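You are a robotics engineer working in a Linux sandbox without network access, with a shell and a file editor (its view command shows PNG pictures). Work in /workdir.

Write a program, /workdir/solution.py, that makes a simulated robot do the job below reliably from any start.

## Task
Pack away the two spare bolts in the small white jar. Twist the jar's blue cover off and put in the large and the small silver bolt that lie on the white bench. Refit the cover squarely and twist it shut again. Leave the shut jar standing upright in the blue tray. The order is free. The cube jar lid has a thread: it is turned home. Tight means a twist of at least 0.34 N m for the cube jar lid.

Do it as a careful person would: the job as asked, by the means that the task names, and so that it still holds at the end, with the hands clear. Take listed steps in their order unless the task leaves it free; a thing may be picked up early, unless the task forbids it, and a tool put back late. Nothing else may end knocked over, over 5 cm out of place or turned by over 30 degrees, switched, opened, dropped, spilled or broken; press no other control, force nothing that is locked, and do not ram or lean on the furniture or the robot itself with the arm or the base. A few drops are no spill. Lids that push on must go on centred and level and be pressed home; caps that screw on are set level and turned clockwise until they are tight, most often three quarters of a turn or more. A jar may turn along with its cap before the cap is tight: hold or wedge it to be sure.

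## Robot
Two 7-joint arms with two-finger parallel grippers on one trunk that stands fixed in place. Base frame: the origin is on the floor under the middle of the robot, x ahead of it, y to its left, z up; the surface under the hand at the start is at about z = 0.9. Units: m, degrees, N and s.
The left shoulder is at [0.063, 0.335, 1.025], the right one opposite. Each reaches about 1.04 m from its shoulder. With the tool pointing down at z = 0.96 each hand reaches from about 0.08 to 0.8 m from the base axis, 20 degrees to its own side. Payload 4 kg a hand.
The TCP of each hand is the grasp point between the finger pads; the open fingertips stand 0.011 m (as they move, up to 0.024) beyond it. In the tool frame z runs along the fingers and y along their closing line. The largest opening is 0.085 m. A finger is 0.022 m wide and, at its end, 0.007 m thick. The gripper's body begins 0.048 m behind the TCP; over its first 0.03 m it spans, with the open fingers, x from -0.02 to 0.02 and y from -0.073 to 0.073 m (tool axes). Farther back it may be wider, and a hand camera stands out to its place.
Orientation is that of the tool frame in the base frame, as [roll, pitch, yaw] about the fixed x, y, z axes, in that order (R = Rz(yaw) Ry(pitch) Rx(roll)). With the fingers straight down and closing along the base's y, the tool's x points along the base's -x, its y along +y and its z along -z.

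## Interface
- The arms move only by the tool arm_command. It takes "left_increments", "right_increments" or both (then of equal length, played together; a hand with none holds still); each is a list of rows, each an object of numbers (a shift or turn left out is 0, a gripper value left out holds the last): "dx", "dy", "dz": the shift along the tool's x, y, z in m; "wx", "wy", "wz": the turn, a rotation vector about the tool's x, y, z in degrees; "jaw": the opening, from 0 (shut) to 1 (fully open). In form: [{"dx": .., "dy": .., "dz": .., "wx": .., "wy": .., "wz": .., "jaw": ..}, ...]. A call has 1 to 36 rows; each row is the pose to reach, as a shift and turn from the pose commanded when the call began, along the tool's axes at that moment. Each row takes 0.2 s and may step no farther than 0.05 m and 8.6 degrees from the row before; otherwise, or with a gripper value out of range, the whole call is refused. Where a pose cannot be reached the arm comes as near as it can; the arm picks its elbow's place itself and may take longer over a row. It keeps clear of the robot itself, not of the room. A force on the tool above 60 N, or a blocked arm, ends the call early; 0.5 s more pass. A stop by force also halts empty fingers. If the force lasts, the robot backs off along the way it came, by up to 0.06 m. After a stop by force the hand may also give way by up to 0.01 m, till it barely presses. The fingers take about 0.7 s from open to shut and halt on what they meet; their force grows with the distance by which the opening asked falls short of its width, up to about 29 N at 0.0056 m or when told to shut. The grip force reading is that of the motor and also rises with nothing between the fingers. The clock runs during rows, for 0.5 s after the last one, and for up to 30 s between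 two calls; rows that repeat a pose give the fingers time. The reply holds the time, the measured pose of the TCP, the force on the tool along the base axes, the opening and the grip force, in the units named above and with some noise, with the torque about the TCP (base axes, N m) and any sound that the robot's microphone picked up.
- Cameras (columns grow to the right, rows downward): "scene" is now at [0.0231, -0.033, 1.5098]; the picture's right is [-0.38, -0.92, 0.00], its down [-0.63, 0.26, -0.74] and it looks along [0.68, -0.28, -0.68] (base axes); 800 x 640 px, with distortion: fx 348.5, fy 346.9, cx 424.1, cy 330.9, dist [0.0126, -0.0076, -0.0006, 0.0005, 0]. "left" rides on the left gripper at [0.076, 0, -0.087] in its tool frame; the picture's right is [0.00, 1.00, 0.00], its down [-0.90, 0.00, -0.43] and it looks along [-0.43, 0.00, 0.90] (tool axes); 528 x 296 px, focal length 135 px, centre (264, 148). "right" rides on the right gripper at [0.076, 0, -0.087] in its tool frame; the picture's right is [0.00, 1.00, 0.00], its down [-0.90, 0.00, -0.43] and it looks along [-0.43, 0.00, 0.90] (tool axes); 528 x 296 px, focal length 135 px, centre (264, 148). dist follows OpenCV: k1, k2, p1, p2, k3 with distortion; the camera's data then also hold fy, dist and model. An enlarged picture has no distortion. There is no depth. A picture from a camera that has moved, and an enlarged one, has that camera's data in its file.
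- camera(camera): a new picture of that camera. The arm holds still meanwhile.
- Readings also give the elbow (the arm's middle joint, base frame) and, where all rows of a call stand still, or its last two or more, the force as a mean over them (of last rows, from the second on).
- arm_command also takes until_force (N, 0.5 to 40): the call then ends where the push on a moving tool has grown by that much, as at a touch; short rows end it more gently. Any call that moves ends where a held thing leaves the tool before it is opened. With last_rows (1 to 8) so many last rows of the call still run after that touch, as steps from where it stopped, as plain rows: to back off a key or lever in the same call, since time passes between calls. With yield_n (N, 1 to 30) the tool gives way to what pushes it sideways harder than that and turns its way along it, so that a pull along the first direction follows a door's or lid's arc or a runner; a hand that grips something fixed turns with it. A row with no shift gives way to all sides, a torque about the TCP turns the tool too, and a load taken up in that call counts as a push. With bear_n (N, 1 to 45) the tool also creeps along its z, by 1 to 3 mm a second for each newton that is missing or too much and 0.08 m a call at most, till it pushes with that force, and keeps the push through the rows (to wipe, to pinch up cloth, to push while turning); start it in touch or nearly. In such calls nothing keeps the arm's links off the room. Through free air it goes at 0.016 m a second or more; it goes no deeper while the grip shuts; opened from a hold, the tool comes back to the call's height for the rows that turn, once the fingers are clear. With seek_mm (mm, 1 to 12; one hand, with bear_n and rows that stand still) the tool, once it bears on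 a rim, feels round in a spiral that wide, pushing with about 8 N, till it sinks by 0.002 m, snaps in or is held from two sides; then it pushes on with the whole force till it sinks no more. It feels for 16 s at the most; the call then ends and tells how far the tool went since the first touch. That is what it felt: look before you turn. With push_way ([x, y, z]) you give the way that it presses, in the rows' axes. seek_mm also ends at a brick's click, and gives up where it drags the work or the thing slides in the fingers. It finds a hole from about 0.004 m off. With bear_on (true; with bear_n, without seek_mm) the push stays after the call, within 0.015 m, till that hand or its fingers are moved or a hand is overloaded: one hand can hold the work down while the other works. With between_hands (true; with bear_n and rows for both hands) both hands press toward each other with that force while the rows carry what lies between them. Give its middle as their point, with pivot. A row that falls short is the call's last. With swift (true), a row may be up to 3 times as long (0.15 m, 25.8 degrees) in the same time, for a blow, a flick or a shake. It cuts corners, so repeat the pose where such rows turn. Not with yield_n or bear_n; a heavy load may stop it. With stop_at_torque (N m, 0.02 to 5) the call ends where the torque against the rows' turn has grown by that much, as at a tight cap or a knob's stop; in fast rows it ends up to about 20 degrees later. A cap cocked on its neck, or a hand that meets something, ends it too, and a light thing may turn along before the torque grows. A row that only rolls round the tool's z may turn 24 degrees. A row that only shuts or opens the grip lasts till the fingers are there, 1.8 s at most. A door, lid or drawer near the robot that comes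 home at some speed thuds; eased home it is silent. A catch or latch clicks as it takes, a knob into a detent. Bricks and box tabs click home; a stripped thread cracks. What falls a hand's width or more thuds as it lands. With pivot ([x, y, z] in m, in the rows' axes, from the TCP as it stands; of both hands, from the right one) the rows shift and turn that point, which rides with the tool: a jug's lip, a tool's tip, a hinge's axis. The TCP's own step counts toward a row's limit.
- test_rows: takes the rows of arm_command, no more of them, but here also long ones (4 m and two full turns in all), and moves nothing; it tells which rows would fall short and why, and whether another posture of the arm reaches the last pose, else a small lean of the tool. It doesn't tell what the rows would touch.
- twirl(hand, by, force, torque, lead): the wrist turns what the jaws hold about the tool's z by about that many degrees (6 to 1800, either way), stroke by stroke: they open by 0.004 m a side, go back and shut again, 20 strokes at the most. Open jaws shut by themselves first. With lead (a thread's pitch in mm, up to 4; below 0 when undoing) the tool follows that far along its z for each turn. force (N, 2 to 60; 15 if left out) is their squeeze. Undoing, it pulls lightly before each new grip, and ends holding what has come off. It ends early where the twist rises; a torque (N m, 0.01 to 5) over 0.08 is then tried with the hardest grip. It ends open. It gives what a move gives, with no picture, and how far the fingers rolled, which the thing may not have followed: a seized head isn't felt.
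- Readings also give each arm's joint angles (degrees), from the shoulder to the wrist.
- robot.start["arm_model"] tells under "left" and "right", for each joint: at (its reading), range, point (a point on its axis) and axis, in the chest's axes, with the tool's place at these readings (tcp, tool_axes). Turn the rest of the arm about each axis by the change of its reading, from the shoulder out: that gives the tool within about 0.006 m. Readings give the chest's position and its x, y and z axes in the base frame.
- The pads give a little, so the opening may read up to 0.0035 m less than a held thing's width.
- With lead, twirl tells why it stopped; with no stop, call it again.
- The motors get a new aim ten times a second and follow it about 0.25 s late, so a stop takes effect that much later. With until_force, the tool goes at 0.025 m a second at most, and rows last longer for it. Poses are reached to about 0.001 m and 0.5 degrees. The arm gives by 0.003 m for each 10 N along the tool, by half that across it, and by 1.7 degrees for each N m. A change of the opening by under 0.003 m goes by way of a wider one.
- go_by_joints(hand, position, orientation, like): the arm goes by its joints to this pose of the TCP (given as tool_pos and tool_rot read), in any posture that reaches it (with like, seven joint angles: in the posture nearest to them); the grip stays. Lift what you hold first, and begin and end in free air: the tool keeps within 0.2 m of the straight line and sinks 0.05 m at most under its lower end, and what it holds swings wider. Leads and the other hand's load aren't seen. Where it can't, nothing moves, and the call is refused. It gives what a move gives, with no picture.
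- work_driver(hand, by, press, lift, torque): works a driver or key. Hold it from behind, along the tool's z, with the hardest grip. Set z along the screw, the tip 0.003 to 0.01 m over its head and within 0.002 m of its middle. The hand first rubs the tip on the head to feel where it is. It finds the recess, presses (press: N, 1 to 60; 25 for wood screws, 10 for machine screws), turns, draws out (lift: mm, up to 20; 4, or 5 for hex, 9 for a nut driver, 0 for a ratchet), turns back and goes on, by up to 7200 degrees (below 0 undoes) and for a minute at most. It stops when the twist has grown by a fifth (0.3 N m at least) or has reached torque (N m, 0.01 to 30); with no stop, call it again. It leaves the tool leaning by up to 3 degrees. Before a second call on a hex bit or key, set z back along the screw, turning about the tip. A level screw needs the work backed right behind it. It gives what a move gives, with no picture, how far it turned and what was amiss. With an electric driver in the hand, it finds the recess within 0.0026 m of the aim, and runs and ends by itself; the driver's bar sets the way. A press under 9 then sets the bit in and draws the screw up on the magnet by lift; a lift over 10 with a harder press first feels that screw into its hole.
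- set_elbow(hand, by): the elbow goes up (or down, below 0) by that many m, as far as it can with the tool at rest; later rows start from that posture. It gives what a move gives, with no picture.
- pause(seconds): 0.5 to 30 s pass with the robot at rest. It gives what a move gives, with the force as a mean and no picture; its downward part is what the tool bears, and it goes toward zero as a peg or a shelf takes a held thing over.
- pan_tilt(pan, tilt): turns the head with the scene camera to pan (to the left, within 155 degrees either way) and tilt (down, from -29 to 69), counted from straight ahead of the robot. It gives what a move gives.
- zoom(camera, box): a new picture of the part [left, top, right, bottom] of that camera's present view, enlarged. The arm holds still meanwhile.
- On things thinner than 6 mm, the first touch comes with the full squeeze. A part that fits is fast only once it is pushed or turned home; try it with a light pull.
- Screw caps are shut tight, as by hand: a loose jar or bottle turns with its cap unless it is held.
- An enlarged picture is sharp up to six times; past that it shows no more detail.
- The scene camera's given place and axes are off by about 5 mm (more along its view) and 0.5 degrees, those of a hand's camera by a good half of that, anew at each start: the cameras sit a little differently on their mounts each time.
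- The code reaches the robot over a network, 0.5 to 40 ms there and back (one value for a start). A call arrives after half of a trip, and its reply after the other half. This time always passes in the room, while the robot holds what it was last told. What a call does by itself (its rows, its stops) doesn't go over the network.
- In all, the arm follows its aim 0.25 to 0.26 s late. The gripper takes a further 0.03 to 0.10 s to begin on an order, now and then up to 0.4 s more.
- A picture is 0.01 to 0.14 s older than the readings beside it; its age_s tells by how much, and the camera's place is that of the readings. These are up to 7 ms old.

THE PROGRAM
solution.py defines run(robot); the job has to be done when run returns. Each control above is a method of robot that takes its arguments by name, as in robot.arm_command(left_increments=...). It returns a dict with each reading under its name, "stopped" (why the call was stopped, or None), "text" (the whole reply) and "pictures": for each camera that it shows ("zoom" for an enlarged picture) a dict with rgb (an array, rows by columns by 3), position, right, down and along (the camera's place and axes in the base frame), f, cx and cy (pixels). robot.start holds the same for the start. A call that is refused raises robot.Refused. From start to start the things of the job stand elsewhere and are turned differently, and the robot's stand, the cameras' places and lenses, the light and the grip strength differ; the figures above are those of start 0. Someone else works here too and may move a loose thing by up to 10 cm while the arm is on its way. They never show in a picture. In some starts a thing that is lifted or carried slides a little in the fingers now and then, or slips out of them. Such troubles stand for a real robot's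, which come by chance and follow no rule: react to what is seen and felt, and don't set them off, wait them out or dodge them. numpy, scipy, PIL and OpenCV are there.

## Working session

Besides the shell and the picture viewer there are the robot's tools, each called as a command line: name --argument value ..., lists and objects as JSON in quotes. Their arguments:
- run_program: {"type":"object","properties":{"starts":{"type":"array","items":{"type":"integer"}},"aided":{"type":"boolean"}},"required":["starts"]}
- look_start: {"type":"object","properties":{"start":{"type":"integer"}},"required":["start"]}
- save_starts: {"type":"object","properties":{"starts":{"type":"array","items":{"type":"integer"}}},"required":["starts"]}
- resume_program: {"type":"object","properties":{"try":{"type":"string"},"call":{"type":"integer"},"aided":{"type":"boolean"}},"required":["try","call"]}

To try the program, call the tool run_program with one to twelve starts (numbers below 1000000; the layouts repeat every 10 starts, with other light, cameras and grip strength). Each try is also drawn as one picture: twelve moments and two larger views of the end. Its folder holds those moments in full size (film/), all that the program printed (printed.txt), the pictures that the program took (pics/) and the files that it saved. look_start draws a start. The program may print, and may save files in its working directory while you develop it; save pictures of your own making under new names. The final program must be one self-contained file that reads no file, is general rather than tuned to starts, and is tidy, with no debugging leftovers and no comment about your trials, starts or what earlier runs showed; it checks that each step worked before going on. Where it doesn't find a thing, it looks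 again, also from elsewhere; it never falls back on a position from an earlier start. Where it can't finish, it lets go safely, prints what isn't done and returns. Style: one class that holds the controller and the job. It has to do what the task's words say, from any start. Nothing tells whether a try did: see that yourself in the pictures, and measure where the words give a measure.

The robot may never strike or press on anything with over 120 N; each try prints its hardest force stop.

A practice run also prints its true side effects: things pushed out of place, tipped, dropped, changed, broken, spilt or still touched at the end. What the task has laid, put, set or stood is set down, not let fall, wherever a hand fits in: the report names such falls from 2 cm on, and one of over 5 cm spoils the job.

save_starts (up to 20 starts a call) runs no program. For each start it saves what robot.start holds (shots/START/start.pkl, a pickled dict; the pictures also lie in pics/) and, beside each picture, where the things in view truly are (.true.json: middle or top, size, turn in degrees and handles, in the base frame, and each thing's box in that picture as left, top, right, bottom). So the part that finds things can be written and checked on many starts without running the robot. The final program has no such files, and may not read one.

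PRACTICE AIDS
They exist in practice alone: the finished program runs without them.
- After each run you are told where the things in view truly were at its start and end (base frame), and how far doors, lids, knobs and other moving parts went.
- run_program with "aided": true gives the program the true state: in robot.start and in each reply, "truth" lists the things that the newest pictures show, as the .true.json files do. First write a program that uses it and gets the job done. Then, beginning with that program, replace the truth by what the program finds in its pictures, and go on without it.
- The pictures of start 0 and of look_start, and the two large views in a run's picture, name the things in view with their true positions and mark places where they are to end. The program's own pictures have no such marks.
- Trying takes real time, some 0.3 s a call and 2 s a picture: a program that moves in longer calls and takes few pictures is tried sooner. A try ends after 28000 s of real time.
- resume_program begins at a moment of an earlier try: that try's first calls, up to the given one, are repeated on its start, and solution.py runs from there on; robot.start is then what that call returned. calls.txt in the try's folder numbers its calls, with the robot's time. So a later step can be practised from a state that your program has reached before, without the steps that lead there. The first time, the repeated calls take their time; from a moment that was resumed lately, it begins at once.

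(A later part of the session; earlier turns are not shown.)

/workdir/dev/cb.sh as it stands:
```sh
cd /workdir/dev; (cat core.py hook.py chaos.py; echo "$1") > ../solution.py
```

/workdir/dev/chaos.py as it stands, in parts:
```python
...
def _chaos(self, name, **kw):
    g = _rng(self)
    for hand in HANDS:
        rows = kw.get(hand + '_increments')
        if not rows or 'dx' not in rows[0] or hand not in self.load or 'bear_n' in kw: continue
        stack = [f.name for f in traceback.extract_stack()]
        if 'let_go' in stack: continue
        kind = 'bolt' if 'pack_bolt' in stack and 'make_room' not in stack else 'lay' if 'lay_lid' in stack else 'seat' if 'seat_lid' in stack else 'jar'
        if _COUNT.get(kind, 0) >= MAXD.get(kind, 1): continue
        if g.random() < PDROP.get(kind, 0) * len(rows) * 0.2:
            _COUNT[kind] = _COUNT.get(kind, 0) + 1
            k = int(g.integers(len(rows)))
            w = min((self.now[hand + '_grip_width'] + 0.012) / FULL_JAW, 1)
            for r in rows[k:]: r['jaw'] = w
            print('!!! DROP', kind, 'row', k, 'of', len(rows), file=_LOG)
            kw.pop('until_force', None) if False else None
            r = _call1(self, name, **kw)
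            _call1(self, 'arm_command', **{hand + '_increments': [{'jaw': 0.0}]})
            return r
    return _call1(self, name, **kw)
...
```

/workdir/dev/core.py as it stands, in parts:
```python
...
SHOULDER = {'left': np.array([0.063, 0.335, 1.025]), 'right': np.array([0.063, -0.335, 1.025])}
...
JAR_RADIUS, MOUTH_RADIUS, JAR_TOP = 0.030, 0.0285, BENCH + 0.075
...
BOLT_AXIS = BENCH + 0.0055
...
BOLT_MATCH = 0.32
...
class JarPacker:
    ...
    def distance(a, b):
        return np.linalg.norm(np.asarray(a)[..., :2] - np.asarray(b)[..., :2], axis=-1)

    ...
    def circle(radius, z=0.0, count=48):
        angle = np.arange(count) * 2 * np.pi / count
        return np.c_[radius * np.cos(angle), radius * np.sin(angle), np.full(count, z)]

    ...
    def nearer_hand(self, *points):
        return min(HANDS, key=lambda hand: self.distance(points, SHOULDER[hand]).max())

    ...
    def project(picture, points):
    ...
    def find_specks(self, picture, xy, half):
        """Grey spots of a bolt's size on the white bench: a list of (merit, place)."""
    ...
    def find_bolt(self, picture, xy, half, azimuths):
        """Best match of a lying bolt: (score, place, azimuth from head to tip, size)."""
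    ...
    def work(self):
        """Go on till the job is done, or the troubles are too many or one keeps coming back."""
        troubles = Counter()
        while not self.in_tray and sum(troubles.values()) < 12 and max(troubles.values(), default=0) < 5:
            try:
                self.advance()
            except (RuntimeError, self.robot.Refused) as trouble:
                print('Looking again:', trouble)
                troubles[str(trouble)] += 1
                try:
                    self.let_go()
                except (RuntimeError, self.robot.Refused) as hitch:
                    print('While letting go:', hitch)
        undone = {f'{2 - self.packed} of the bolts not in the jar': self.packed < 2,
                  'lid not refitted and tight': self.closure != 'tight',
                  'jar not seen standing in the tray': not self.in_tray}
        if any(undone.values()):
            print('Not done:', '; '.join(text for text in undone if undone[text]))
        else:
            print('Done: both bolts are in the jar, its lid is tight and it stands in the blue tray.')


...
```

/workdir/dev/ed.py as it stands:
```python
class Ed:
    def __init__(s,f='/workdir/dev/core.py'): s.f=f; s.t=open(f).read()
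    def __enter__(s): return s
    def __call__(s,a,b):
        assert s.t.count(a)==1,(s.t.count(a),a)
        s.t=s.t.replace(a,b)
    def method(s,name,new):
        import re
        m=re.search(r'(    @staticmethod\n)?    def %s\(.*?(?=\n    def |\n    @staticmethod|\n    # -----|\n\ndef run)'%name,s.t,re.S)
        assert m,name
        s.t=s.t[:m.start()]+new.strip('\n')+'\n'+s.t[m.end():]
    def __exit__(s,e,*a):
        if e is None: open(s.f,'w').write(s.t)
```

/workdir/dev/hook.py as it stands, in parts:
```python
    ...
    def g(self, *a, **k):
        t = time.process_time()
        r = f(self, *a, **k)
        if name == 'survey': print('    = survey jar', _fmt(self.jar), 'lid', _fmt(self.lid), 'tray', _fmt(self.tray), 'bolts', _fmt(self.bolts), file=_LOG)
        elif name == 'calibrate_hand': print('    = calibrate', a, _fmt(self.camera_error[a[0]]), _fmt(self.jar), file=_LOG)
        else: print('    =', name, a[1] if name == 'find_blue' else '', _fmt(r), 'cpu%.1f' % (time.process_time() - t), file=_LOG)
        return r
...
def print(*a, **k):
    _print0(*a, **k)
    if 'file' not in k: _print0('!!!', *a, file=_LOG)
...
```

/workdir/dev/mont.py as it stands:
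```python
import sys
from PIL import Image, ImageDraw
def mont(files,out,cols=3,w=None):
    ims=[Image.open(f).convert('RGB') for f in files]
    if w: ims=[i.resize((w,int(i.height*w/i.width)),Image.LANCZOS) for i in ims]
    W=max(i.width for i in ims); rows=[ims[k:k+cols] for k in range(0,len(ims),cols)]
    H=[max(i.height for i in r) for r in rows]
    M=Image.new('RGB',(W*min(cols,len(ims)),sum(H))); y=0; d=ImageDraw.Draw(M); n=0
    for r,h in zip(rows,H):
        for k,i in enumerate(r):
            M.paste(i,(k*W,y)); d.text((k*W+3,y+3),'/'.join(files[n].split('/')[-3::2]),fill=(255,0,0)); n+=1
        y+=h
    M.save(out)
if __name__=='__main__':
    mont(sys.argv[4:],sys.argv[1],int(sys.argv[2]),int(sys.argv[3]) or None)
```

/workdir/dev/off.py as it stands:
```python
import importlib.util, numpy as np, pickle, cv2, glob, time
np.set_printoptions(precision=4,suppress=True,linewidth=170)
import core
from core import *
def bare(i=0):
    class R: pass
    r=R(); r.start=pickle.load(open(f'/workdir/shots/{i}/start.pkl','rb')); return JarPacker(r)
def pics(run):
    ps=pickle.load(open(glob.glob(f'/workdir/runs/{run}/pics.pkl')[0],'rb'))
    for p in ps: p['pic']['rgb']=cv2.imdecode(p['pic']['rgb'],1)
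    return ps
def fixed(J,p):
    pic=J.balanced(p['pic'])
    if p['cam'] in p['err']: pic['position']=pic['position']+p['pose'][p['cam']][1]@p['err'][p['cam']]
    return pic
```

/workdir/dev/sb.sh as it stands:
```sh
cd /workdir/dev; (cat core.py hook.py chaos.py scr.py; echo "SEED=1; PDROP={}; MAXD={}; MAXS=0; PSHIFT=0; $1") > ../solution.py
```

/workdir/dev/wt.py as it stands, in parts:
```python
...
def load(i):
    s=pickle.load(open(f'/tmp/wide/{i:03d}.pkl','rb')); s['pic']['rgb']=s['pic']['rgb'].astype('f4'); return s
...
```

```bash
cd /workdir/dev; cat > e10.py <<'E'
from ed import Ed
with Ed() as rep:
    rep('''        troubles = Counter()
''','''        troubles, failures = Counter(), (RuntimeError, ValueError, cv2.error, self.robot.Refused)
''')
    rep("except (RuntimeError, self.robot.Refused) as trouble:","except failures as trouble:")
    rep("except (RuntimeError, self.robot.Refused) as hitch:","except failures as hitch:")
with Ed('/workdir/dev/chaos.py') as rep:
    rep("        if g.random() < PDROP.get(kind, 0) * len(rows) * 0.2:","        if 'lower' in stack or 'turn_lid_over' in stack: continue\n        if g.random() < PDROP.get(kind, 0) * len(rows) * 0.2:")
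E
python3 e10.py; sh cb.sh "SEED=5; PDROP=dict(lay=0.5,bolt=0.1,seat=0.05); MAXD=dict(lay=1,bolt=1,seat=1); MAXS=0; PSHIFT=0"
```

```text
(no output)
```

run_program --starts '[140,141,142,143,144,145,146,147,148,149,151,157]' --aided true

```text
start 140: the program ran to its end; ended at 586 s after 282 calls; force stops 0; side effects: none; picture: runs/022_start140/film.png
truly, at the start (base frame, m): cube jar middle [0.47, 0.1, 0.938], turned -90.0 degrees; small bolt middle [0.397, -0.138, 0.905], turned -38.0 degrees; blue tray top [0.515, -0.309, 0.902], turned -18.0 degrees; cube jar lid middle [0.47, 0.1, 0.971], turned -90.0 degrees; blue tray middle [0.515, -0.309, 0.916], turned -18.0 degrees; fibreboard offcut middle [0.653, 0.113, 0.903], turned -125.0 degrees; usb stick middle [0.676, 0.015, 0.904], turned -70.0 degrees; red cube middle [0.7, -0.125, 0.915], turned -89.0 degrees; yellow cube middle [0.7, -0.078, 0.915], turned -102.0 degrees; green cube middle [0.7, -0.172, 0.915], turned -100.0 degrees
truly, at the end (base frame, m): cube jar middle [0.516, -0.308, 0.94], turned -25.0 degrees; blue tray top [0.515, -0.309, 0.902], turned -18.0 degrees; cube jar lid middle [0.516, -0.308, 0.974], turned -131.0 degrees; marker pen middle [0.65, 0.39, 0.909], turned -78.0 degrees; belt conveyor middle [0.735, -0.702, 0.941], turned -92.0 degrees; blue tray middle [0.515, -0.309, 0.916], turned -18.0 degrees
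Looking again: the lid slipped out of the fingers
Looking again: the lid does not come off
Done: both bolts are in the jar, its lid is tight and it stands in the blue tray.
calls 282 pics 46

start 141: the program ran to its end; ended at 357 s after 184 calls; force stops 0; side effects: none; picture: runs/022_start141/film.png
truly, at the start (base frame, m): cube jar middle [0.52, 0.05, 0.938], turned -90.0 degrees; large bolt middle [0.408, 0.275, 0.907], turned 26.0 degrees; small bolt middle [0.381, 0.07, 0.905], turned -40.0 degrees; blue tray top [0.615, -0.194, 0.902], turned 60.0 degrees; cube jar lid middle [0.52, 0.05, 0.971], turned -90.0 degrees; blue tray middle [0.615, -0.194, 0.916], turned 60.0 degrees; usb stick middle [0.726, -0.035, 0.904], turned -70.0 degrees
truly, at the end (base frame, m): cube jar middle [0.614, -0.194, 0.94], turned -92.0 degrees; large bolt middle [0.598, -0.184, 0.921], turned 142.0 degrees; blue tray top [0.615, -0.194, 0.902], turned 60.0 degrees
Looking again: the lid slipped out of the fingers
Done: both bolts are in the jar, its lid is tight and it stands in the blue tray.
calls 183 pics 37

start 142: the program ran to its end; ended at 538 s after 264 calls; force stops 0; side effects: none; picture: runs/022_start142/film.png
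truly, at the start (base frame, m): cube jar middle [0.57, 0.1, 0.938], turned -90.0 degrees; large bolt middle [0.675, 0.259, 0.907], turned -98.0 degrees; small bolt middle [0.439, 0.016, 0.905], turned 166.0 degrees; blue tray top [0.638, -0.332, 0.902], turned 25.0 degrees; cube jar lid middle [0.57, 0.1, 0.971], turned -90.0 degrees; blue tray middle [0.638, -0.332, 0.916], turned 25.0 degrees
truly, at the end (base frame, m): cube jar middle [0.638, -0.334, 0.94], turned -91.0 degrees; blue tray top [0.638, -0.332, 0.902], turned 25.0 degrees; cube jar lid middle [0.638, -0.334, 0.974], turned 90.0 degrees
truly, parts that move: top pedestal drawer slides from 0 (shut) to 455 (open) mm: 0 at the start, 0 to 0 on the way, 0 at the end
Looking again: the lid slipped out of the fingers
Looking again: the bolt slipped out of the fingers
Done: both bolts are in the jar, its lid is tight and it stands in the blue tray.
calls 264 pics 46

start 143: the program ran to its end; ended at 463 s after 225 calls; force stops 0; side effects: none; picture: runs/022_start143/film.png
truly, at the start (base frame, m): cube jar middle [0.47, 0.05, 0.938], turned -90.0 degrees; large bolt middle [0.46, 0.27, 0.907], turned -168.0 degrees; small bolt middle [0.46, -0.064, 0.905], turned -111.0 degrees; blue tray top [0.369, -0.321, 0.902], turned -5.0 degrees; cube jar lid middle [0.47, 0.05, 0.971], turned -90.0 degrees; blue tray middle [0.369, -0.321, 0.916], turned -5.0 degrees; usb stick middle [0.676, -0.035, 0.904], turned -70.0 degrees; fibreboard offcut middle [0.653, 0.063, 0.903], turned -125.0 degrees; yellow cube middle [0.7, -0.128, 0.915], turned -102.0 degrees; red cube middle [0.7, -0.175, 0.915], turned -89.0 degrees; green cube middle [0.7, -0.222, 0.915],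 turned -100.0 degrees
truly, at the end (base frame, m): cube jar middle [0.37, -0.322, 0.94], turned -92.0 degrees; large bolt middle [0.372, -0.325, 0.913], turned 144.0 degrees; blue tray top [0.369, -0.321, 0.902], turned -5.0 degrees; cube jar lid middle [0.37, -0.322, 0.974], turned 114.0 degrees; blue tray middle [0.369, -0.321, 0.916], turned -5.0 degrees; belt conveyor middle [0.735, -0.752, 0.941], turned -92.0 degrees; marker pen middle [0.65, 0.34, 0.909], turned -78.0 degrees
Looking again: the lid slipped out of the fingers
Done: both bolts are in the jar, its lid is tight and it stands in the blue tray.
calls 224 pics 38

start 144: the program ran to its end; ended at 468 s after 234 calls; force stops 0; side effects: none; picture: runs/022_start144/film.png
truly, at the start (base frame, m): cube jar middle [0.57, 0.05, 0.938], turned -90.0 degrees; blue tray top [0.539, -0.1, 0.902], turned -77.0 degrees; cube jar lid middle [0.57, 0.05, 0.971], turned -90.0 degrees; blue tray middle [0.539, -0.1, 0.916], turned -77.0 degrees
truly, at the end (base frame, m): cube jar middle [0.539, -0.102, 0.94], turned -92.0 degrees; blue tray top [0.539, -0.1, 0.902], turned -77.0 degrees
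Looking again: the lid slipped out of the fingers
Looking again: the bolt slipped out of the fingers
Looking again: the lid lay upside down and had to be turned over
Done: both bolts are in the jar, its lid is tight and it stands in the blue tray.
calls 234 pics 48

start 145: the program ran to its end; ended at 482 s after 272 calls; force stops 0; side effects: cube jar/cap on the floor; picture: runs/022_start145/film.png
truly, at the start (base frame, m): cube jar middle [0.47, 0.05, 0.938], turned -90.0 degrees; large bolt middle [0.349, -0.007, 0.907], turned -8.0 degrees; small bolt middle [0.508, -0.04, 0.905], turned 133.0 degrees; blue tray top [0.509, -0.191, 0.902], turned -89.0 degrees; cube jar lid middle [0.47, 0.05, 0.971], turned -90.0 degrees; blue tray middle [0.509, -0.191, 0.916], turned -89.0 degrees; fibreboard offcut middle [0.653, 0.063, 0.903], turned -125.0 degrees; usb stick middle [0.676, -0.035, 0.904], turned -70.0 degrees; yellow cube middle [0.7, -0.128, 0.915], turned -102.0 degrees; red cube middle [0.7, -0.175, 0.915], turned -89.0 degrees; green cube middle [0.7, -0.222, 0.915], turned -100.0 degrees
truly, at the end (base frame, m): cube jar middle [0.471, 0.049, 0.938], turned -90.0 degrees; large bolt middle [0.468, 0.054, 0.91], turned 68.0 degrees; blue tray top [0.509, -0.191, 0.902], turned -89.0 degrees; belt conveyor middle [0.735, -0.752, 0.941], turned -92.0 degrees; marker pen middle [0.65, 0.34, 0.909], turned -78.0 degrees
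Looking again: the bolt slipped out of the fingers
Looking again: the lid slipped out of the fingers
Looking again: the jar, its lid or the tray is not to be seen
Looking again: the jar, its lid or the tray is not to be seen
Looking again: the jar, its lid or the tray is not to be seen
Looking again: the jar, its lid or the tray is not to be seen
Looking again: the jar, its lid or the tray is not to be seen
Not done: lid not refitted and tight; jar not seen standing in the tray
calls 272 pics 91

start 146: the program ran to its end; ended at 477 s after 235 calls; force stops 0; side effects: none; picture: runs/022_start146/film.png
truly, at the start (base frame, m): cube jar middle [0.57, 0.05, 0.938], turned -90.0 degrees; large bolt middle [0.435, 0.315, 0.907], turned -64.0 degrees; small bolt middle [0.54, -0.169, 0.905], turned -14.0 degrees; blue tray top [0.497, -0.306, 0.902], turned 25.0 degrees; cube jar lid middle [0.57, 0.05, 0.971], turned -90.0 degrees; blue tray middle [0.497, -0.306, 0.916], turned 25.0 degrees
truly, at the end (base frame, m): cube jar middle [0.498, -0.307, 0.94], turned -96.0 degrees; large bolt middle [0.501, -0.314, 0.913], turned -57.0 degrees; blue tray top [0.497, -0.306, 0.902], turned 25.0 degrees; cube jar lid middle [0.498, -0.307, 0.974], turned -163.0 degrees; blue tray middle [0.497, -0.306, 0.916], turned 25.0 degrees
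Looking again: the lid slipped out of the fingers
Looking again: the lid lay upside down and had to be turned over
Looking again: the lid slipped out of the fingers
Done: both bolts are in the jar, its lid is tight and it stands in the blue tray.
calls 235 pics 48

start 147: the program ran to its end; ended at 508 s after 256 calls; force stops 0; side effects: none; picture: runs/022_start147/film.png
truly, at the start (base frame, m): cube jar middle [0.52, 0.0, 0.938], turned -90.0 degrees; large bolt middle [0.411, 0.113, 0.907], turned -129.0 degrees; small bolt middle [0.62, 0.024, 0.905], turned -43.0 degrees; blue tray top [0.599, -0.177, 0.902], turned -31.0 degrees; cube jar lid middle [0.52, 0.0, 0.971], turned -90.0 degrees; blue tray middle [0.599, -0.177, 0.916], turned -31.0 degrees; fibreboard offcut middle [0.703, 0.013, 0.903], turned -125.0 degrees
truly, at the end (base frame, m): cube jar middle [0.599, -0.175, 0.94], turned -92.0 degrees; large bolt middle [0.608, -0.168, 0.911], turned 117.0 degrees; blue tray top [0.599, -0.177, 0.902], turned -31.0 degrees
Looking again: the lid slipped out of the fingers
Looking again: the bolt slipped out of the fingers
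Done: both bolts are in the jar, its lid is tight and it stands in the blue tray.
calls 256 pics 47

start 148: the program ran to its end; ended at 536 s after 275 calls; force stops 0; side effects: none; picture: runs/022_start148/film.png
truly, at the start (base frame, m): cube jar middle [0.47, 0.05, 0.938], turned -90.0 degrees; large bolt middle [0.507, 0.155, 0.907], turned 11.0 degrees; small bolt middle [0.458, 0.123, 0.905], turned 169.0 degrees; blue tray top [0.429, -0.48, 0.902], turned -9.0 degrees; cube jar lid middle [0.47, 0.05, 0.971], turned -90.0 degrees; fibreboard offcut middle [0.653, 0.063, 0.903], turned -125.0 degrees; usb stick middle [0.676, -0.035, 0.904], turned -70.0 degrees; marker pen middle [0.65, 0.34, 0.909], turned -78.0 degrees; blue tray middle [0.429, -0.48, 0.916], turned -9.0 degrees
truly, at the end (base frame, m): cube jar middle [0.43, -0.48, 0.94], turned -91.0 degrees; large bolt middle [0.43, -0.479, 0.913], turned -55.0 degrees; blue tray top [0.429, -0.48, 0.902], turned -9.0 degrees; cube jar lid middle [0.43, -0.48, 0.974], turned 166.0 degrees; blue tray middle [0.429, -0.48, 0.916], turned -9.0 degrees; belt conveyor middle [0.735, -0.752, 0.941], turned -92.0 degrees; marker pen middle [0.65, 0.34, 0.909], turned -78.0 degrees
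Looking again: the lid slipped out of the fingers
Looking again: the bolt slipped out of the fingers
Done: both bolts are in the jar, its lid is tight and it stands in the blue tray.
calls 275 pics 54

start 149: the program ran to its end; ended at 384 s after 196 calls; force stops 0; side effects: none; picture: runs/022_start149/film.png
truly, at the start (base frame, m): cube jar middle [0.52, 0.1, 0.938], turned -90.0 degrees; large bolt middle [0.411, 0.247, 0.907], turned 1.0 degrees; small bolt middle [0.408, -0.054, 0.905], turned 50.0 degrees; blue tray top [0.605, -0.171, 0.902], turned 37.0 degrees; cube jar lid middle [0.52, 0.1, 0.971], turned -90.0 degrees; blue tray middle [0.605, -0.171, 0.916], turned 37.0 degrees
truly, at the end (base frame, m): cube jar middle [0.606, -0.171, 0.94], turned -91.0 degrees; large bolt middle [0.617, -0.173, 0.913], turned -62.0 degrees; blue tray top [0.605, -0.171, 0.902], turned 37.0 degrees
Looking again: the lid slipped out of the fingers
Done: both bolts are in the jar, its lid is tight and it stands in the blue tray.
calls 196 pics 39

start 151: the program ran to its end; ended at 823 s after 414 calls; force stops 0; side effects: bolt on the floor; picture: runs/022_start151/film.png
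truly, at the start (base frame, m): cube jar middle [0.52, 0.05, 0.938], turned -90.0 degrees; large bolt middle [0.408, 0.275, 0.907], turned 26.0 degrees; small bolt middle [0.381, 0.07, 0.905], turned -40.0 degrees; blue tray top [0.615, -0.194, 0.902], turned 60.0 degrees; cube jar lid middle [0.52, 0.05, 0.971], turned -90.0 degrees; blue tray middle [0.615, -0.194, 0.916], turned 60.0 degrees
truly, at the end (base frame, m): cube jar middle [0.616, -0.194, 0.94], turned -23.0 degrees; blue tray top [0.615, -0.194, 0.902], turned 60.0 degrees
Looking again: the lid slipped out of the fingers
Looking again: the lid does not come off
Looking again: the bolt slipped out of the fingers
Looking again: a bolt is no longer where it was seen
Looking again: a bolt is no longer where it was seen
Not done: 1 of the bolts not in the jar
calls 414 pics 93

start 157: the program ran to its end; ended at 689 s after 367 calls; force stops 0; side effects: bolt on the floor; picture: runs/022_start157/film.png
truly, at the start (base frame, m): cube jar middle [0.52, 0.0, 0.938], turned -90.0 degrees; large bolt middle [0.411, 0.113, 0.907], turned -129.0 degrees; blue tray top [0.599, -0.177, 0.902], turned -31.0 degrees; cube jar lid middle [0.52, 0.0, 0.971], turned -90.0 degrees; blue tray middle [0.599, -0.177, 0.916], turned -31.0 degrees
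truly, at the end (base frame, m): cube jar middle [0.471, 0.1, 0.938], turned -90.0 degrees; large bolt middle [-0.239, 0.72, 0.006], turned -64.0 degrees; blue tray top [0.599, -0.177, 0.902], turned -31.0 degrees
Looking again: the lid slipped out of the fingers
Looking again: the bolt slipped out of the fingers
Looking again: a bolt is no longer where it was seen
Looking again: a bolt is no longer where it was seen
Looking again: a bolt is no longer where it was seen
Looking again: a bolt is no longer where it was seen
Looking again: a bolt is no longer where it was seen
Not done: 1 of the bolts not in the jar; lid not refitted and tight; jar not seen standing in the tray
calls 367 pics 100
```

```bash
cd /workdir; for s in 140 151 143; do echo == $s; awk '/DROP lay/{p=1} p' runs/022_start$s/log.txt | grep -E 'DROP|undo_lid/(turn_lid|move|grip|regrip_lid/grip)|TRUTH cube jar|= turn|!!!|find_blue lid \(1' | sed -e 's/ q\[[^]]*\]//; s/open_jar.undo_lid.//' | cut -c1-135 | head -26; done
```

```text
== 140
!!! DROP lay row 1 of 11
      TRUTH cube jar lid [0.437, 0.063, 0.978] -155.0 17
!!! Looking again: the lid slipped out of the fingers
104 t222 grip/jaws r p[0.4374 0.0654 0.9825] az-118 F[0.0 -0.3 0.0] T[0.0 -0.01 0.01] w0.0693
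      TRUTH cube jar [0.44, 0.071, 0.938] -89.0 0
      TRUTH cube jar lid [0.437, 0.064, 0.978] -155.0 18
      TRUTH cube jar [0.44, 0.071, 0.938] -90.0 0
      TRUTH cube jar [0.44, 0.071, 0.938] -89.0 0
      TRUTH cube jar [0.439, 0.071, 0.938] -90.0 0
      TRUTH cube jar lid [0.437, 0.064, 0.978] -155.0 17
113 t241 regrip_lid/grip/jaws r p[0.4383 0.0655 0.9869] az-45 F[2.3 0.1 2.5] T[0.01 -0.02 -0.02] w0.0686
      TRUTH cube jar [0.438, 0.07, 0.938] -90.0 0
      TRUTH cube jar lid [0.436, 0.068, 0.981] -150.0 21
114 t242 turn_lid/move r p[0.4385 0.0656 0.9867] az-48 F[1.2 -0.2 0.9] T[-0.04 -0.04 -0.09] w0.0686 STOP:stopped in row 3 (right hand):
      TRUTH cube jar lid [0.437, 0.068, 0.981] -152.0 21
    = turn_lid  (2.4470 True) cpu0.0
115 t243 turn_lid/move r p[0.4388 0.0654 0.9866] az-45 F[1.4 -0.1 0.5] T[-0.1 0.08 -0.08] w0.0686
      TRUTH cube jar [0.438, 0.071, 0.938] -91.0 0
      TRUTH cube jar lid [0.437, 0.068, 0.981] -150.0 21
    = turn_lid  (2.4470 False) cpu0.0
      TRUTH cube jar [0.438, 0.07, 0.938] -91.0 0
      TRUTH cube jar lid [0.438, 0.07, 0.975] -147.0 0
118 t249 regrip_lid/grip/jaws r p[0.437 0.0662 0.9842] az-118 F[-2.7 1.9 1.4] T[0.12 0.09 -0.05] w0.0682
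      TRUTH cube jar [0.439, 0.07, 0.938] -91.0 0
      TRUTH cube jar lid [0.439, 0.07, 0.974] -147.0 0
119 t253 turn_lid/move r p[0.4405 0.0619 0.9845] az-46 F[2.0 -2.6 4.6] T[-0.26 0.04 -0.77] w0.0682
== 151
!!! DROP lay row 1 of 12
      TRUTH cube jar lid [0.519, 0.045, 0.978] -142.0 15
!!! Looking again: the lid slipped out of the fingers
81 t168 grip/jaws r p[0.5191 0.0455 0.9831] az-122 F[-0.5 -0.5 0.5] T[-0.03 0.02 0.02] w0.0692
      TRUTH cube jar [0.519, 0.05, 0.938] -90.0 0
      TRUTH cube jar lid [0.518, 0.045, 0.977] -142.0 13
90 t188 regrip_lid/grip/jaws r p[0.5196 0.046 0.9845] az-45 F[-0.3 0.1 0.4] T[-0.01 0.0 0.0] w0.0687
      TRUTH cube jar lid [0.518, 0.048, 0.98] -146.0 11
91 t193 turn_lid/move r p[0.5179 0.0466 0.9816] az-122 F[-1.9 1.2 4.7] T[-0.04 0.08 0.06] w0.0687
      TRUTH cube jar [0.519, 0.05, 0.937] -91.0 0
      TRUTH cube jar lid [0.519, 0.049, 0.977] 138.0 8
    = turn_lid  (76.9019 False) cpu0.0
92 t196 turn_lid/move r p[0.5196 0.0456 0.9818] az-45 F[-0.2 0.4 2.8] T[-0.07 -0.01 0.01] w0.0687
      TRUTH cube jar [0.518, 0.05, 0.938] -90.0 0
      TRUTH cube jar lid [0.518, 0.047, 0.977] -146.0 8
    = turn_lid  (76.9019 False) cpu0.0
      TRUTH cube jar lid [0.518, 0.05, 0.974] -147.0 0
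95 t202 regrip_lid/grip/jaws r p[0.5187 0.0474 0.9835] az-122 F[-2.8 2.1 1.2] T[0.06 0.03 0.01] w0.0681
      TRUTH cube jar [0.52, 0.049, 0.938] -90.0 0
      TRUTH cube jar lid [0.52, 0.049, 0.975] -147.0 0
96 t207 turn_lid/move r p[0.5199 0.0469 0.9835] az-46 F[-1.9 1.9 2.6] T[0.04 0.08 -0.71] w0.0681
      TRUTH cube jar [0.519, 0.048, 0.938] -18.0 0
      TRUTH cube jar lid [0.519, 0.048, 0.975] -72.0 0
    = turn_lid  (77.0000 False) cpu0.0
!!! Looking again: the lid does not come off
      TRUTH cube jar [0.518, 0.049, 0.938] -19.0 0
== 143
!!! DROP lay row 0 of 3
      TRUTH cube jar lid [0.472, 0.049, 0.975] -145.0 0
!!! Looking again: the lid slipped out of the fingers
      TRUTH cube jar lid [0.472, 0.049, 0.974] -145.0 0
    = find_blue lid (1.0000 [0.4824 0.0497 0.9698]) cpu0.1
    = find_blue lid (1.0000 [0.4726 0.0486 0.9808]) cpu0.0
80 t170 grip/jaws r p[0.4727 0.0488 0.9815] az-122 F[0.4 0.1 3.4] T[-0.03 -0.01 -0.02] w0.0684
      TRUTH cube jar [0.473, 0.049, 0.937] -90.0 0
      TRUTH cube jar lid [0.473, 0.049, 0.974] -145.0 0
      TRUTH cube jar [0.473, 0.049, 0.938] -90.0 0
89 t189 regrip_lid/grip/jaws r p[0.4723 0.0494 0.9863] az-45 F[0.8 0.4 2.3] T[-0.03 0.02 -0.01] w0.0680
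      TRUTH cube jar [0.473, 0.049, 0.937] -90.0 0
90 t194 turn_lid/move r p[0.4731 0.049 0.9851] az-122 F[-0.6 0.0 4.3] T[-0.06 0.04 0.07] w0.0680
      TRUTH cube jar lid [0.473, 0.049, 0.974] 138.0 0
    = turn_lid  (76.9190 False) cpu0.0
91 t198 turn_lid/move r p[0.4723 0.0493 0.986] az-45 F[0.5 -1.3 6.1] T[-0.05 -0.01 -0.07] w0.0680
      TRUTH cube jar lid [0.473, 0.049, 0.974] -146.0 0
    = turn_lid  (76.9190 False) cpu0.0
      TRUTH cube jar [0.473, 0.049, 0.938] -90.0 0
      TRUTH cube jar lid [0.473, 0.049, 0.975] -146.0 0
      TRUTH cube jar lid [0.473, 0.049, 0.974] -146.0 0
94 t204 regrip_lid/grip/jaws r p[0.4725 0.0482 0.983] az-122 F[1.0 0.2 -0.9] T[-0.03 -0.14 0.01] w0.0681
      TRUTH cube jar [0.473, 0.048, 0.938] -90.0 0
      TRUTH cube jar lid [0.473, 0.048, 0.975] -146.0 0
95 t207 turn_lid/move r p[0.4723 0.0487 0.983] az-45 F[1.2 -2.1 3.5] T[0.01 -0.09 -0.04] w0.0681
      TRUTH cube jar [0.473, 0.049, 0.938] -90.0 0
```

```bash
cd /workdir/dev; for s in 151 157; do grep -B1 -E 'find_specks  \(\(' ../runs/022_start$s/log.txt | grep -A1 close_views | grep -v '^--' | paste - - | sed -e 's/pack_bolts.search_bolts.close_views.look_down.look//' | cut -c1-120 | head -8; done; cat > p2.py <<'E'
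from off import *
import mont,re
J=bare()
fs=[]
for run in ('022_start151','022_start157'):
    ps={p['n']:p for p in pics(run)}; n=0; seen=[]
    for l in open(f'/workdir/runs/{run}/log.txt'):
        m=re.match(r'(\d+) t\d+ (\S+)',l)
        if m: n=int(m[1]); st=m[2]
        if 'find_specks  ((' in l and 'pack_bolts/search' in st:
            pts=[np.array(a.split(),float) for a in re.findall(r'\[(.*?)\]',l)]
            if all(any(J.distance(a,b)<0.01 for b in seen) for a in pts): continue
            seen+=pts
            p=ps[n]; pic=fixed(J,p); im=p['pic']['rgb'][...,::-1].copy()
            for a in pts: cv2.circle(im,tuple(J.project(pic,np.r_[a,BOLT_AXIS]).astype(int).tolist()),18,(0,0,255),1)
            f=f'/tmp/a_{run[-3:]}_{n}.png'; cv2.imwrite(f,im); fs.append(f)
mont.mont(fs[:9],'/tmp/m.png',3,500)
E
python3 p2.py
```

```text
208 t428 	    = find_specks  ((1.6481 [0.3706 -0.0627])) cpu0.1
223 t455 	    = find_specks  ((1.8439 [0.5501 0.0612])) cpu0.1
235 t477 	    = find_specks  ((1.6423 [0.3703 -0.0630])) cpu0.1
237 t479 	    = find_specks  ((1.8106 [0.5487 0.0604])) cpu0.1
288 t581 	    = find_specks  ((1.8389 [0.4841 0.1410])) cpu0.1
298 t600 	    = find_specks  ((1.3741 [0.4718 0.1524])) cpu0.1
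300 t603 	    = find_specks  ((1.6512 [0.3706 -0.0622])) cpu0.1
315 t629 	    = find_specks  ((1.8445 [0.4832 0.1377])) cpu0.1
34 t62 search_bolts/close_views/look_down/look	    = find_specks  ((1.9000 [0.6193 0.0285])) cpu0.1
164 t334 	    = find_specks  ((1.8378 [0.5475 0.0151])) cpu0.1
168 t342 	    = find_specks  ((1.7000 [0.5290 -0.0213])) cpu0.1
176 t355 	    = find_specks  ((1.6205 [0.3673 -0.0643])) cpu0.1
191 t380 	    = find_specks  ((1.8548 [0.5468 0.0172])) cpu0.1
195 t389 	    = find_specks  ((1.7023 [0.5285 -0.0218])) cpu0.1
203 t403 	    = find_specks  ((1.6108 [0.3672 -0.0641])) cpu0.1
213 t419 	    = find_specks  ((1.6659 [0.3698 -0.4652])) cpu0.1
```

View /tmp/m.png

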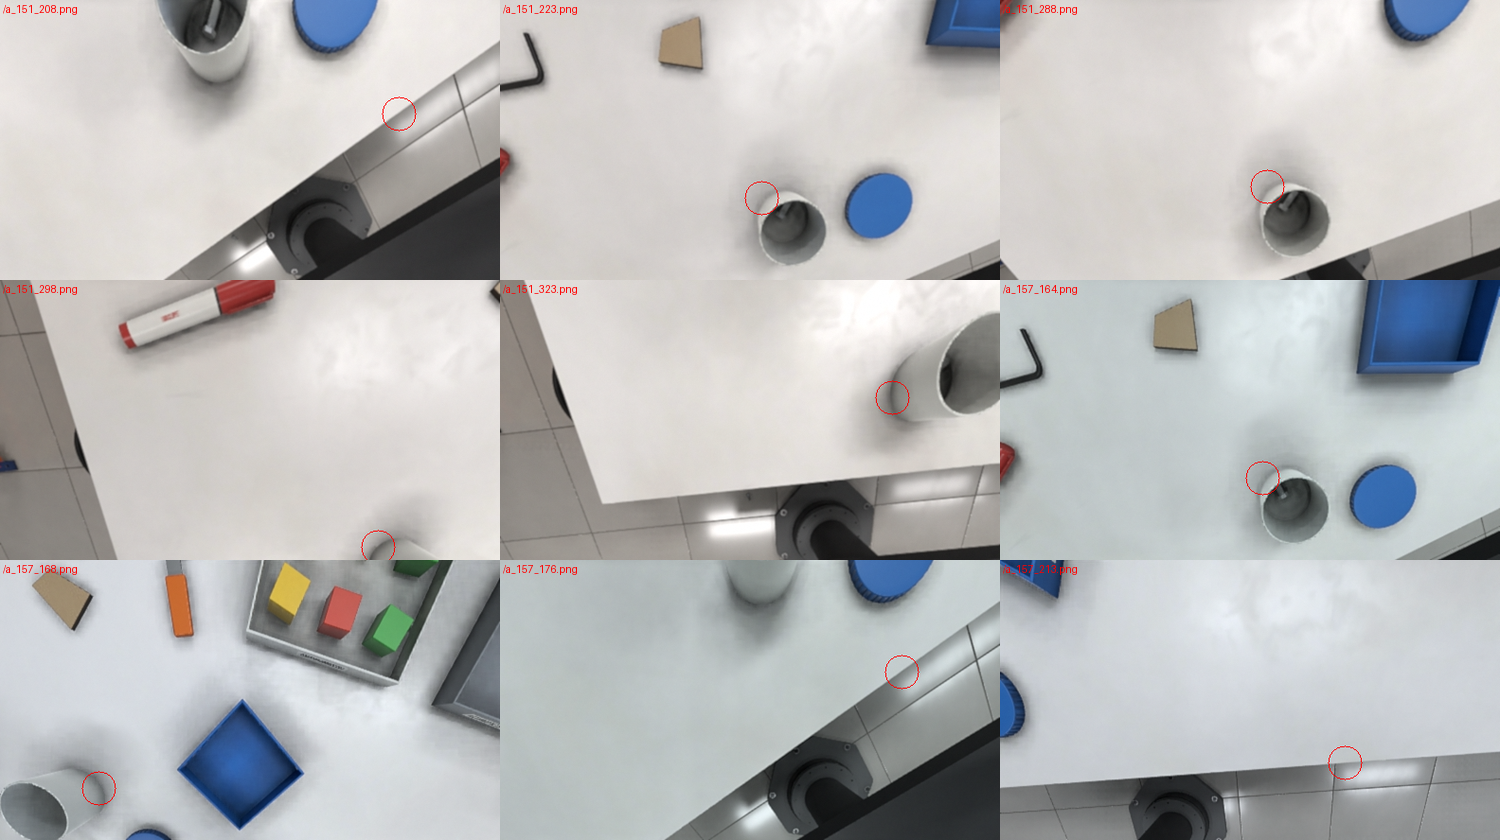

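```bash
cd /workdir/dev; cat > wt5.py <<'E'
from wt import *
T=[];F=[]
def go(s,i):
    pic=s['pic']; J.jar=np.array(s['truth']['cube jar'][0][:2])
    allb=[v[0] for n_,v in s['truth'].items() if 'bolt' in n_]
    for m,p in J.find_specks(pic,s['xy'],s['half']):
        sc,q=J.find_bolt(pic,p,0.014,np.arange(0,360,15.))[:2]
        d=min(J.distance(p,b) for b in allb)
        if J.distance(p,J.jar)<0.038: d=1
        (T if d<0.025 else F).append((round(sc,2),i,s['cam'][0],round(float(J.distance(p,J.jar)),3),round(float(min(J.distance(q,b) for b in allb)),3)))
k=int(sys.argv[1])
for i in range(k,320,2): go(load(i),i)
for p in pics(('022_start151','022_start157')[k]):
    if 'close_views' in p['stack']:
        pic=fixed(J,p); go(dict(pic=pic,xy=pic['position'][:2],half=0.16,truth=p['truth'],cam=p['cam']),-p['n'])
print(len(T),sorted(T)[:8]); print(len(F),sorted(F)[::-1][:10])
E
time (python3 wt5.py 0 > /tmp/o1 & python3 wt5.py 1 > /tmp/o2; wait); cat /tmp/o1 /tmp/o2
```

```text
112 [(0.36, 256, 'l', 0.068, 0.004), (0.37, 14, 's', 0.212, 0.011), (0.41, 220, 's', 0.06, 0.002), (0.43, 234, 'l', 0.069, 0.003), (0.44, 68, 'l', 0.069, 0.001), (0.44, 106, 's', 0.24, 0.004), (0.44, 282, 's', 0.287, 0.005), (0.46, 216, 's', 0.184, 0.005)]
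39 [(0.25, -300, 'l', 0.208, 0.213), (0.24, 186, 'l', 0.216, 0.18), (0.24, 184, 'l', 0.16, 0.124), (0.24, 170, 'l', 0.16, 0.124), (0.23, 178, 'l', 0.218, 0.182), (0.23, 176, 'l', 0.16, 0.123), (0.23, -208, 'l', 0.185, 0.196), (0.23, -235, 'l', 0.185, 0.197), (0.23, -327, 'l', 0.208, 0.217), (0.21, -325, 'l', 0.031, 0.028)]
111 [(0.32, 227, 'l', 0.059, 0.001), (0.35, 223, 'r', 0.044, 0.002), (0.41, 87, 'l', 0.07, 0.001), (0.42, 289, 'l', 0.064, 0.002), (0.45, 103, 's', 0.188, 0.004), (0.45, 217, 's', 0.184, 0.006), (0.45, 281, 's', 0.287, 0.005), (0.45, 283, 's', 0.299, 0.0)]
47 [(0.26, -176, 'l', 0.164, 0.184), (0.26, -203, 'l', 0.164, 0.184), (0.25, -238, 'l', 0.163, 0.185), (0.25, -299, 'l', 0.116, 0.139), (0.25, -303, 'l', 0.194, 0.216), (0.25, -361, 'l', 0.118, 0.139), (0.24, -248, 'r', 0.49, 0.489), (0.24, -330, 'l', 0.193, 0.215), (0.22, -213, 'r', 0.49, 0.503), (0.22, -340, 'r', 0.575, 0.571)]
real	1m40.384s
user	3m2.524s
sys	0m8.085s
```

```bash
cd /workdir/dev; cat > e10.py <<'E'
from ed import Ed
with Ed() as rep:
    rep('''on the white bench: a list of (merit, place)."""''','''on the white bench: a list of places."""''')
    rep("specks.append((alone + min(level, 180) / 200, place))","specks.append(place)")
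    rep.method('note_bolts','''
    def note_bolts(self, views):
        """Add the spots that look like a bolt to the list, the likeliest first."""
        matches = [self.find_bolt(view[0], speck, 0.014, np.arange(0, 360, 15.0))
                   for view in views for speck in self.find_specks(*view)]
        for score, place, _, _ in sorted(matches, key=lambda match: -match[0]):
            reachable = self.distance(place, SHOULDER[self.nearer_hand(place)]) < 0.78
            known = any(self.distance(place, other) < 0.02 for other in self.bolts + self.not_bolts)
            if score > 0.86 * BOLT_MATCH and reachable and not known and self.distance(place, self.jar) > JAR_RADIUS:
                self.bolts.append(place)
''')
E
python3 e10.py; sed -i 's/SEED=1;/SEED=2;/' sb.sh; sh sb.sh
```

```text
(no output)
```

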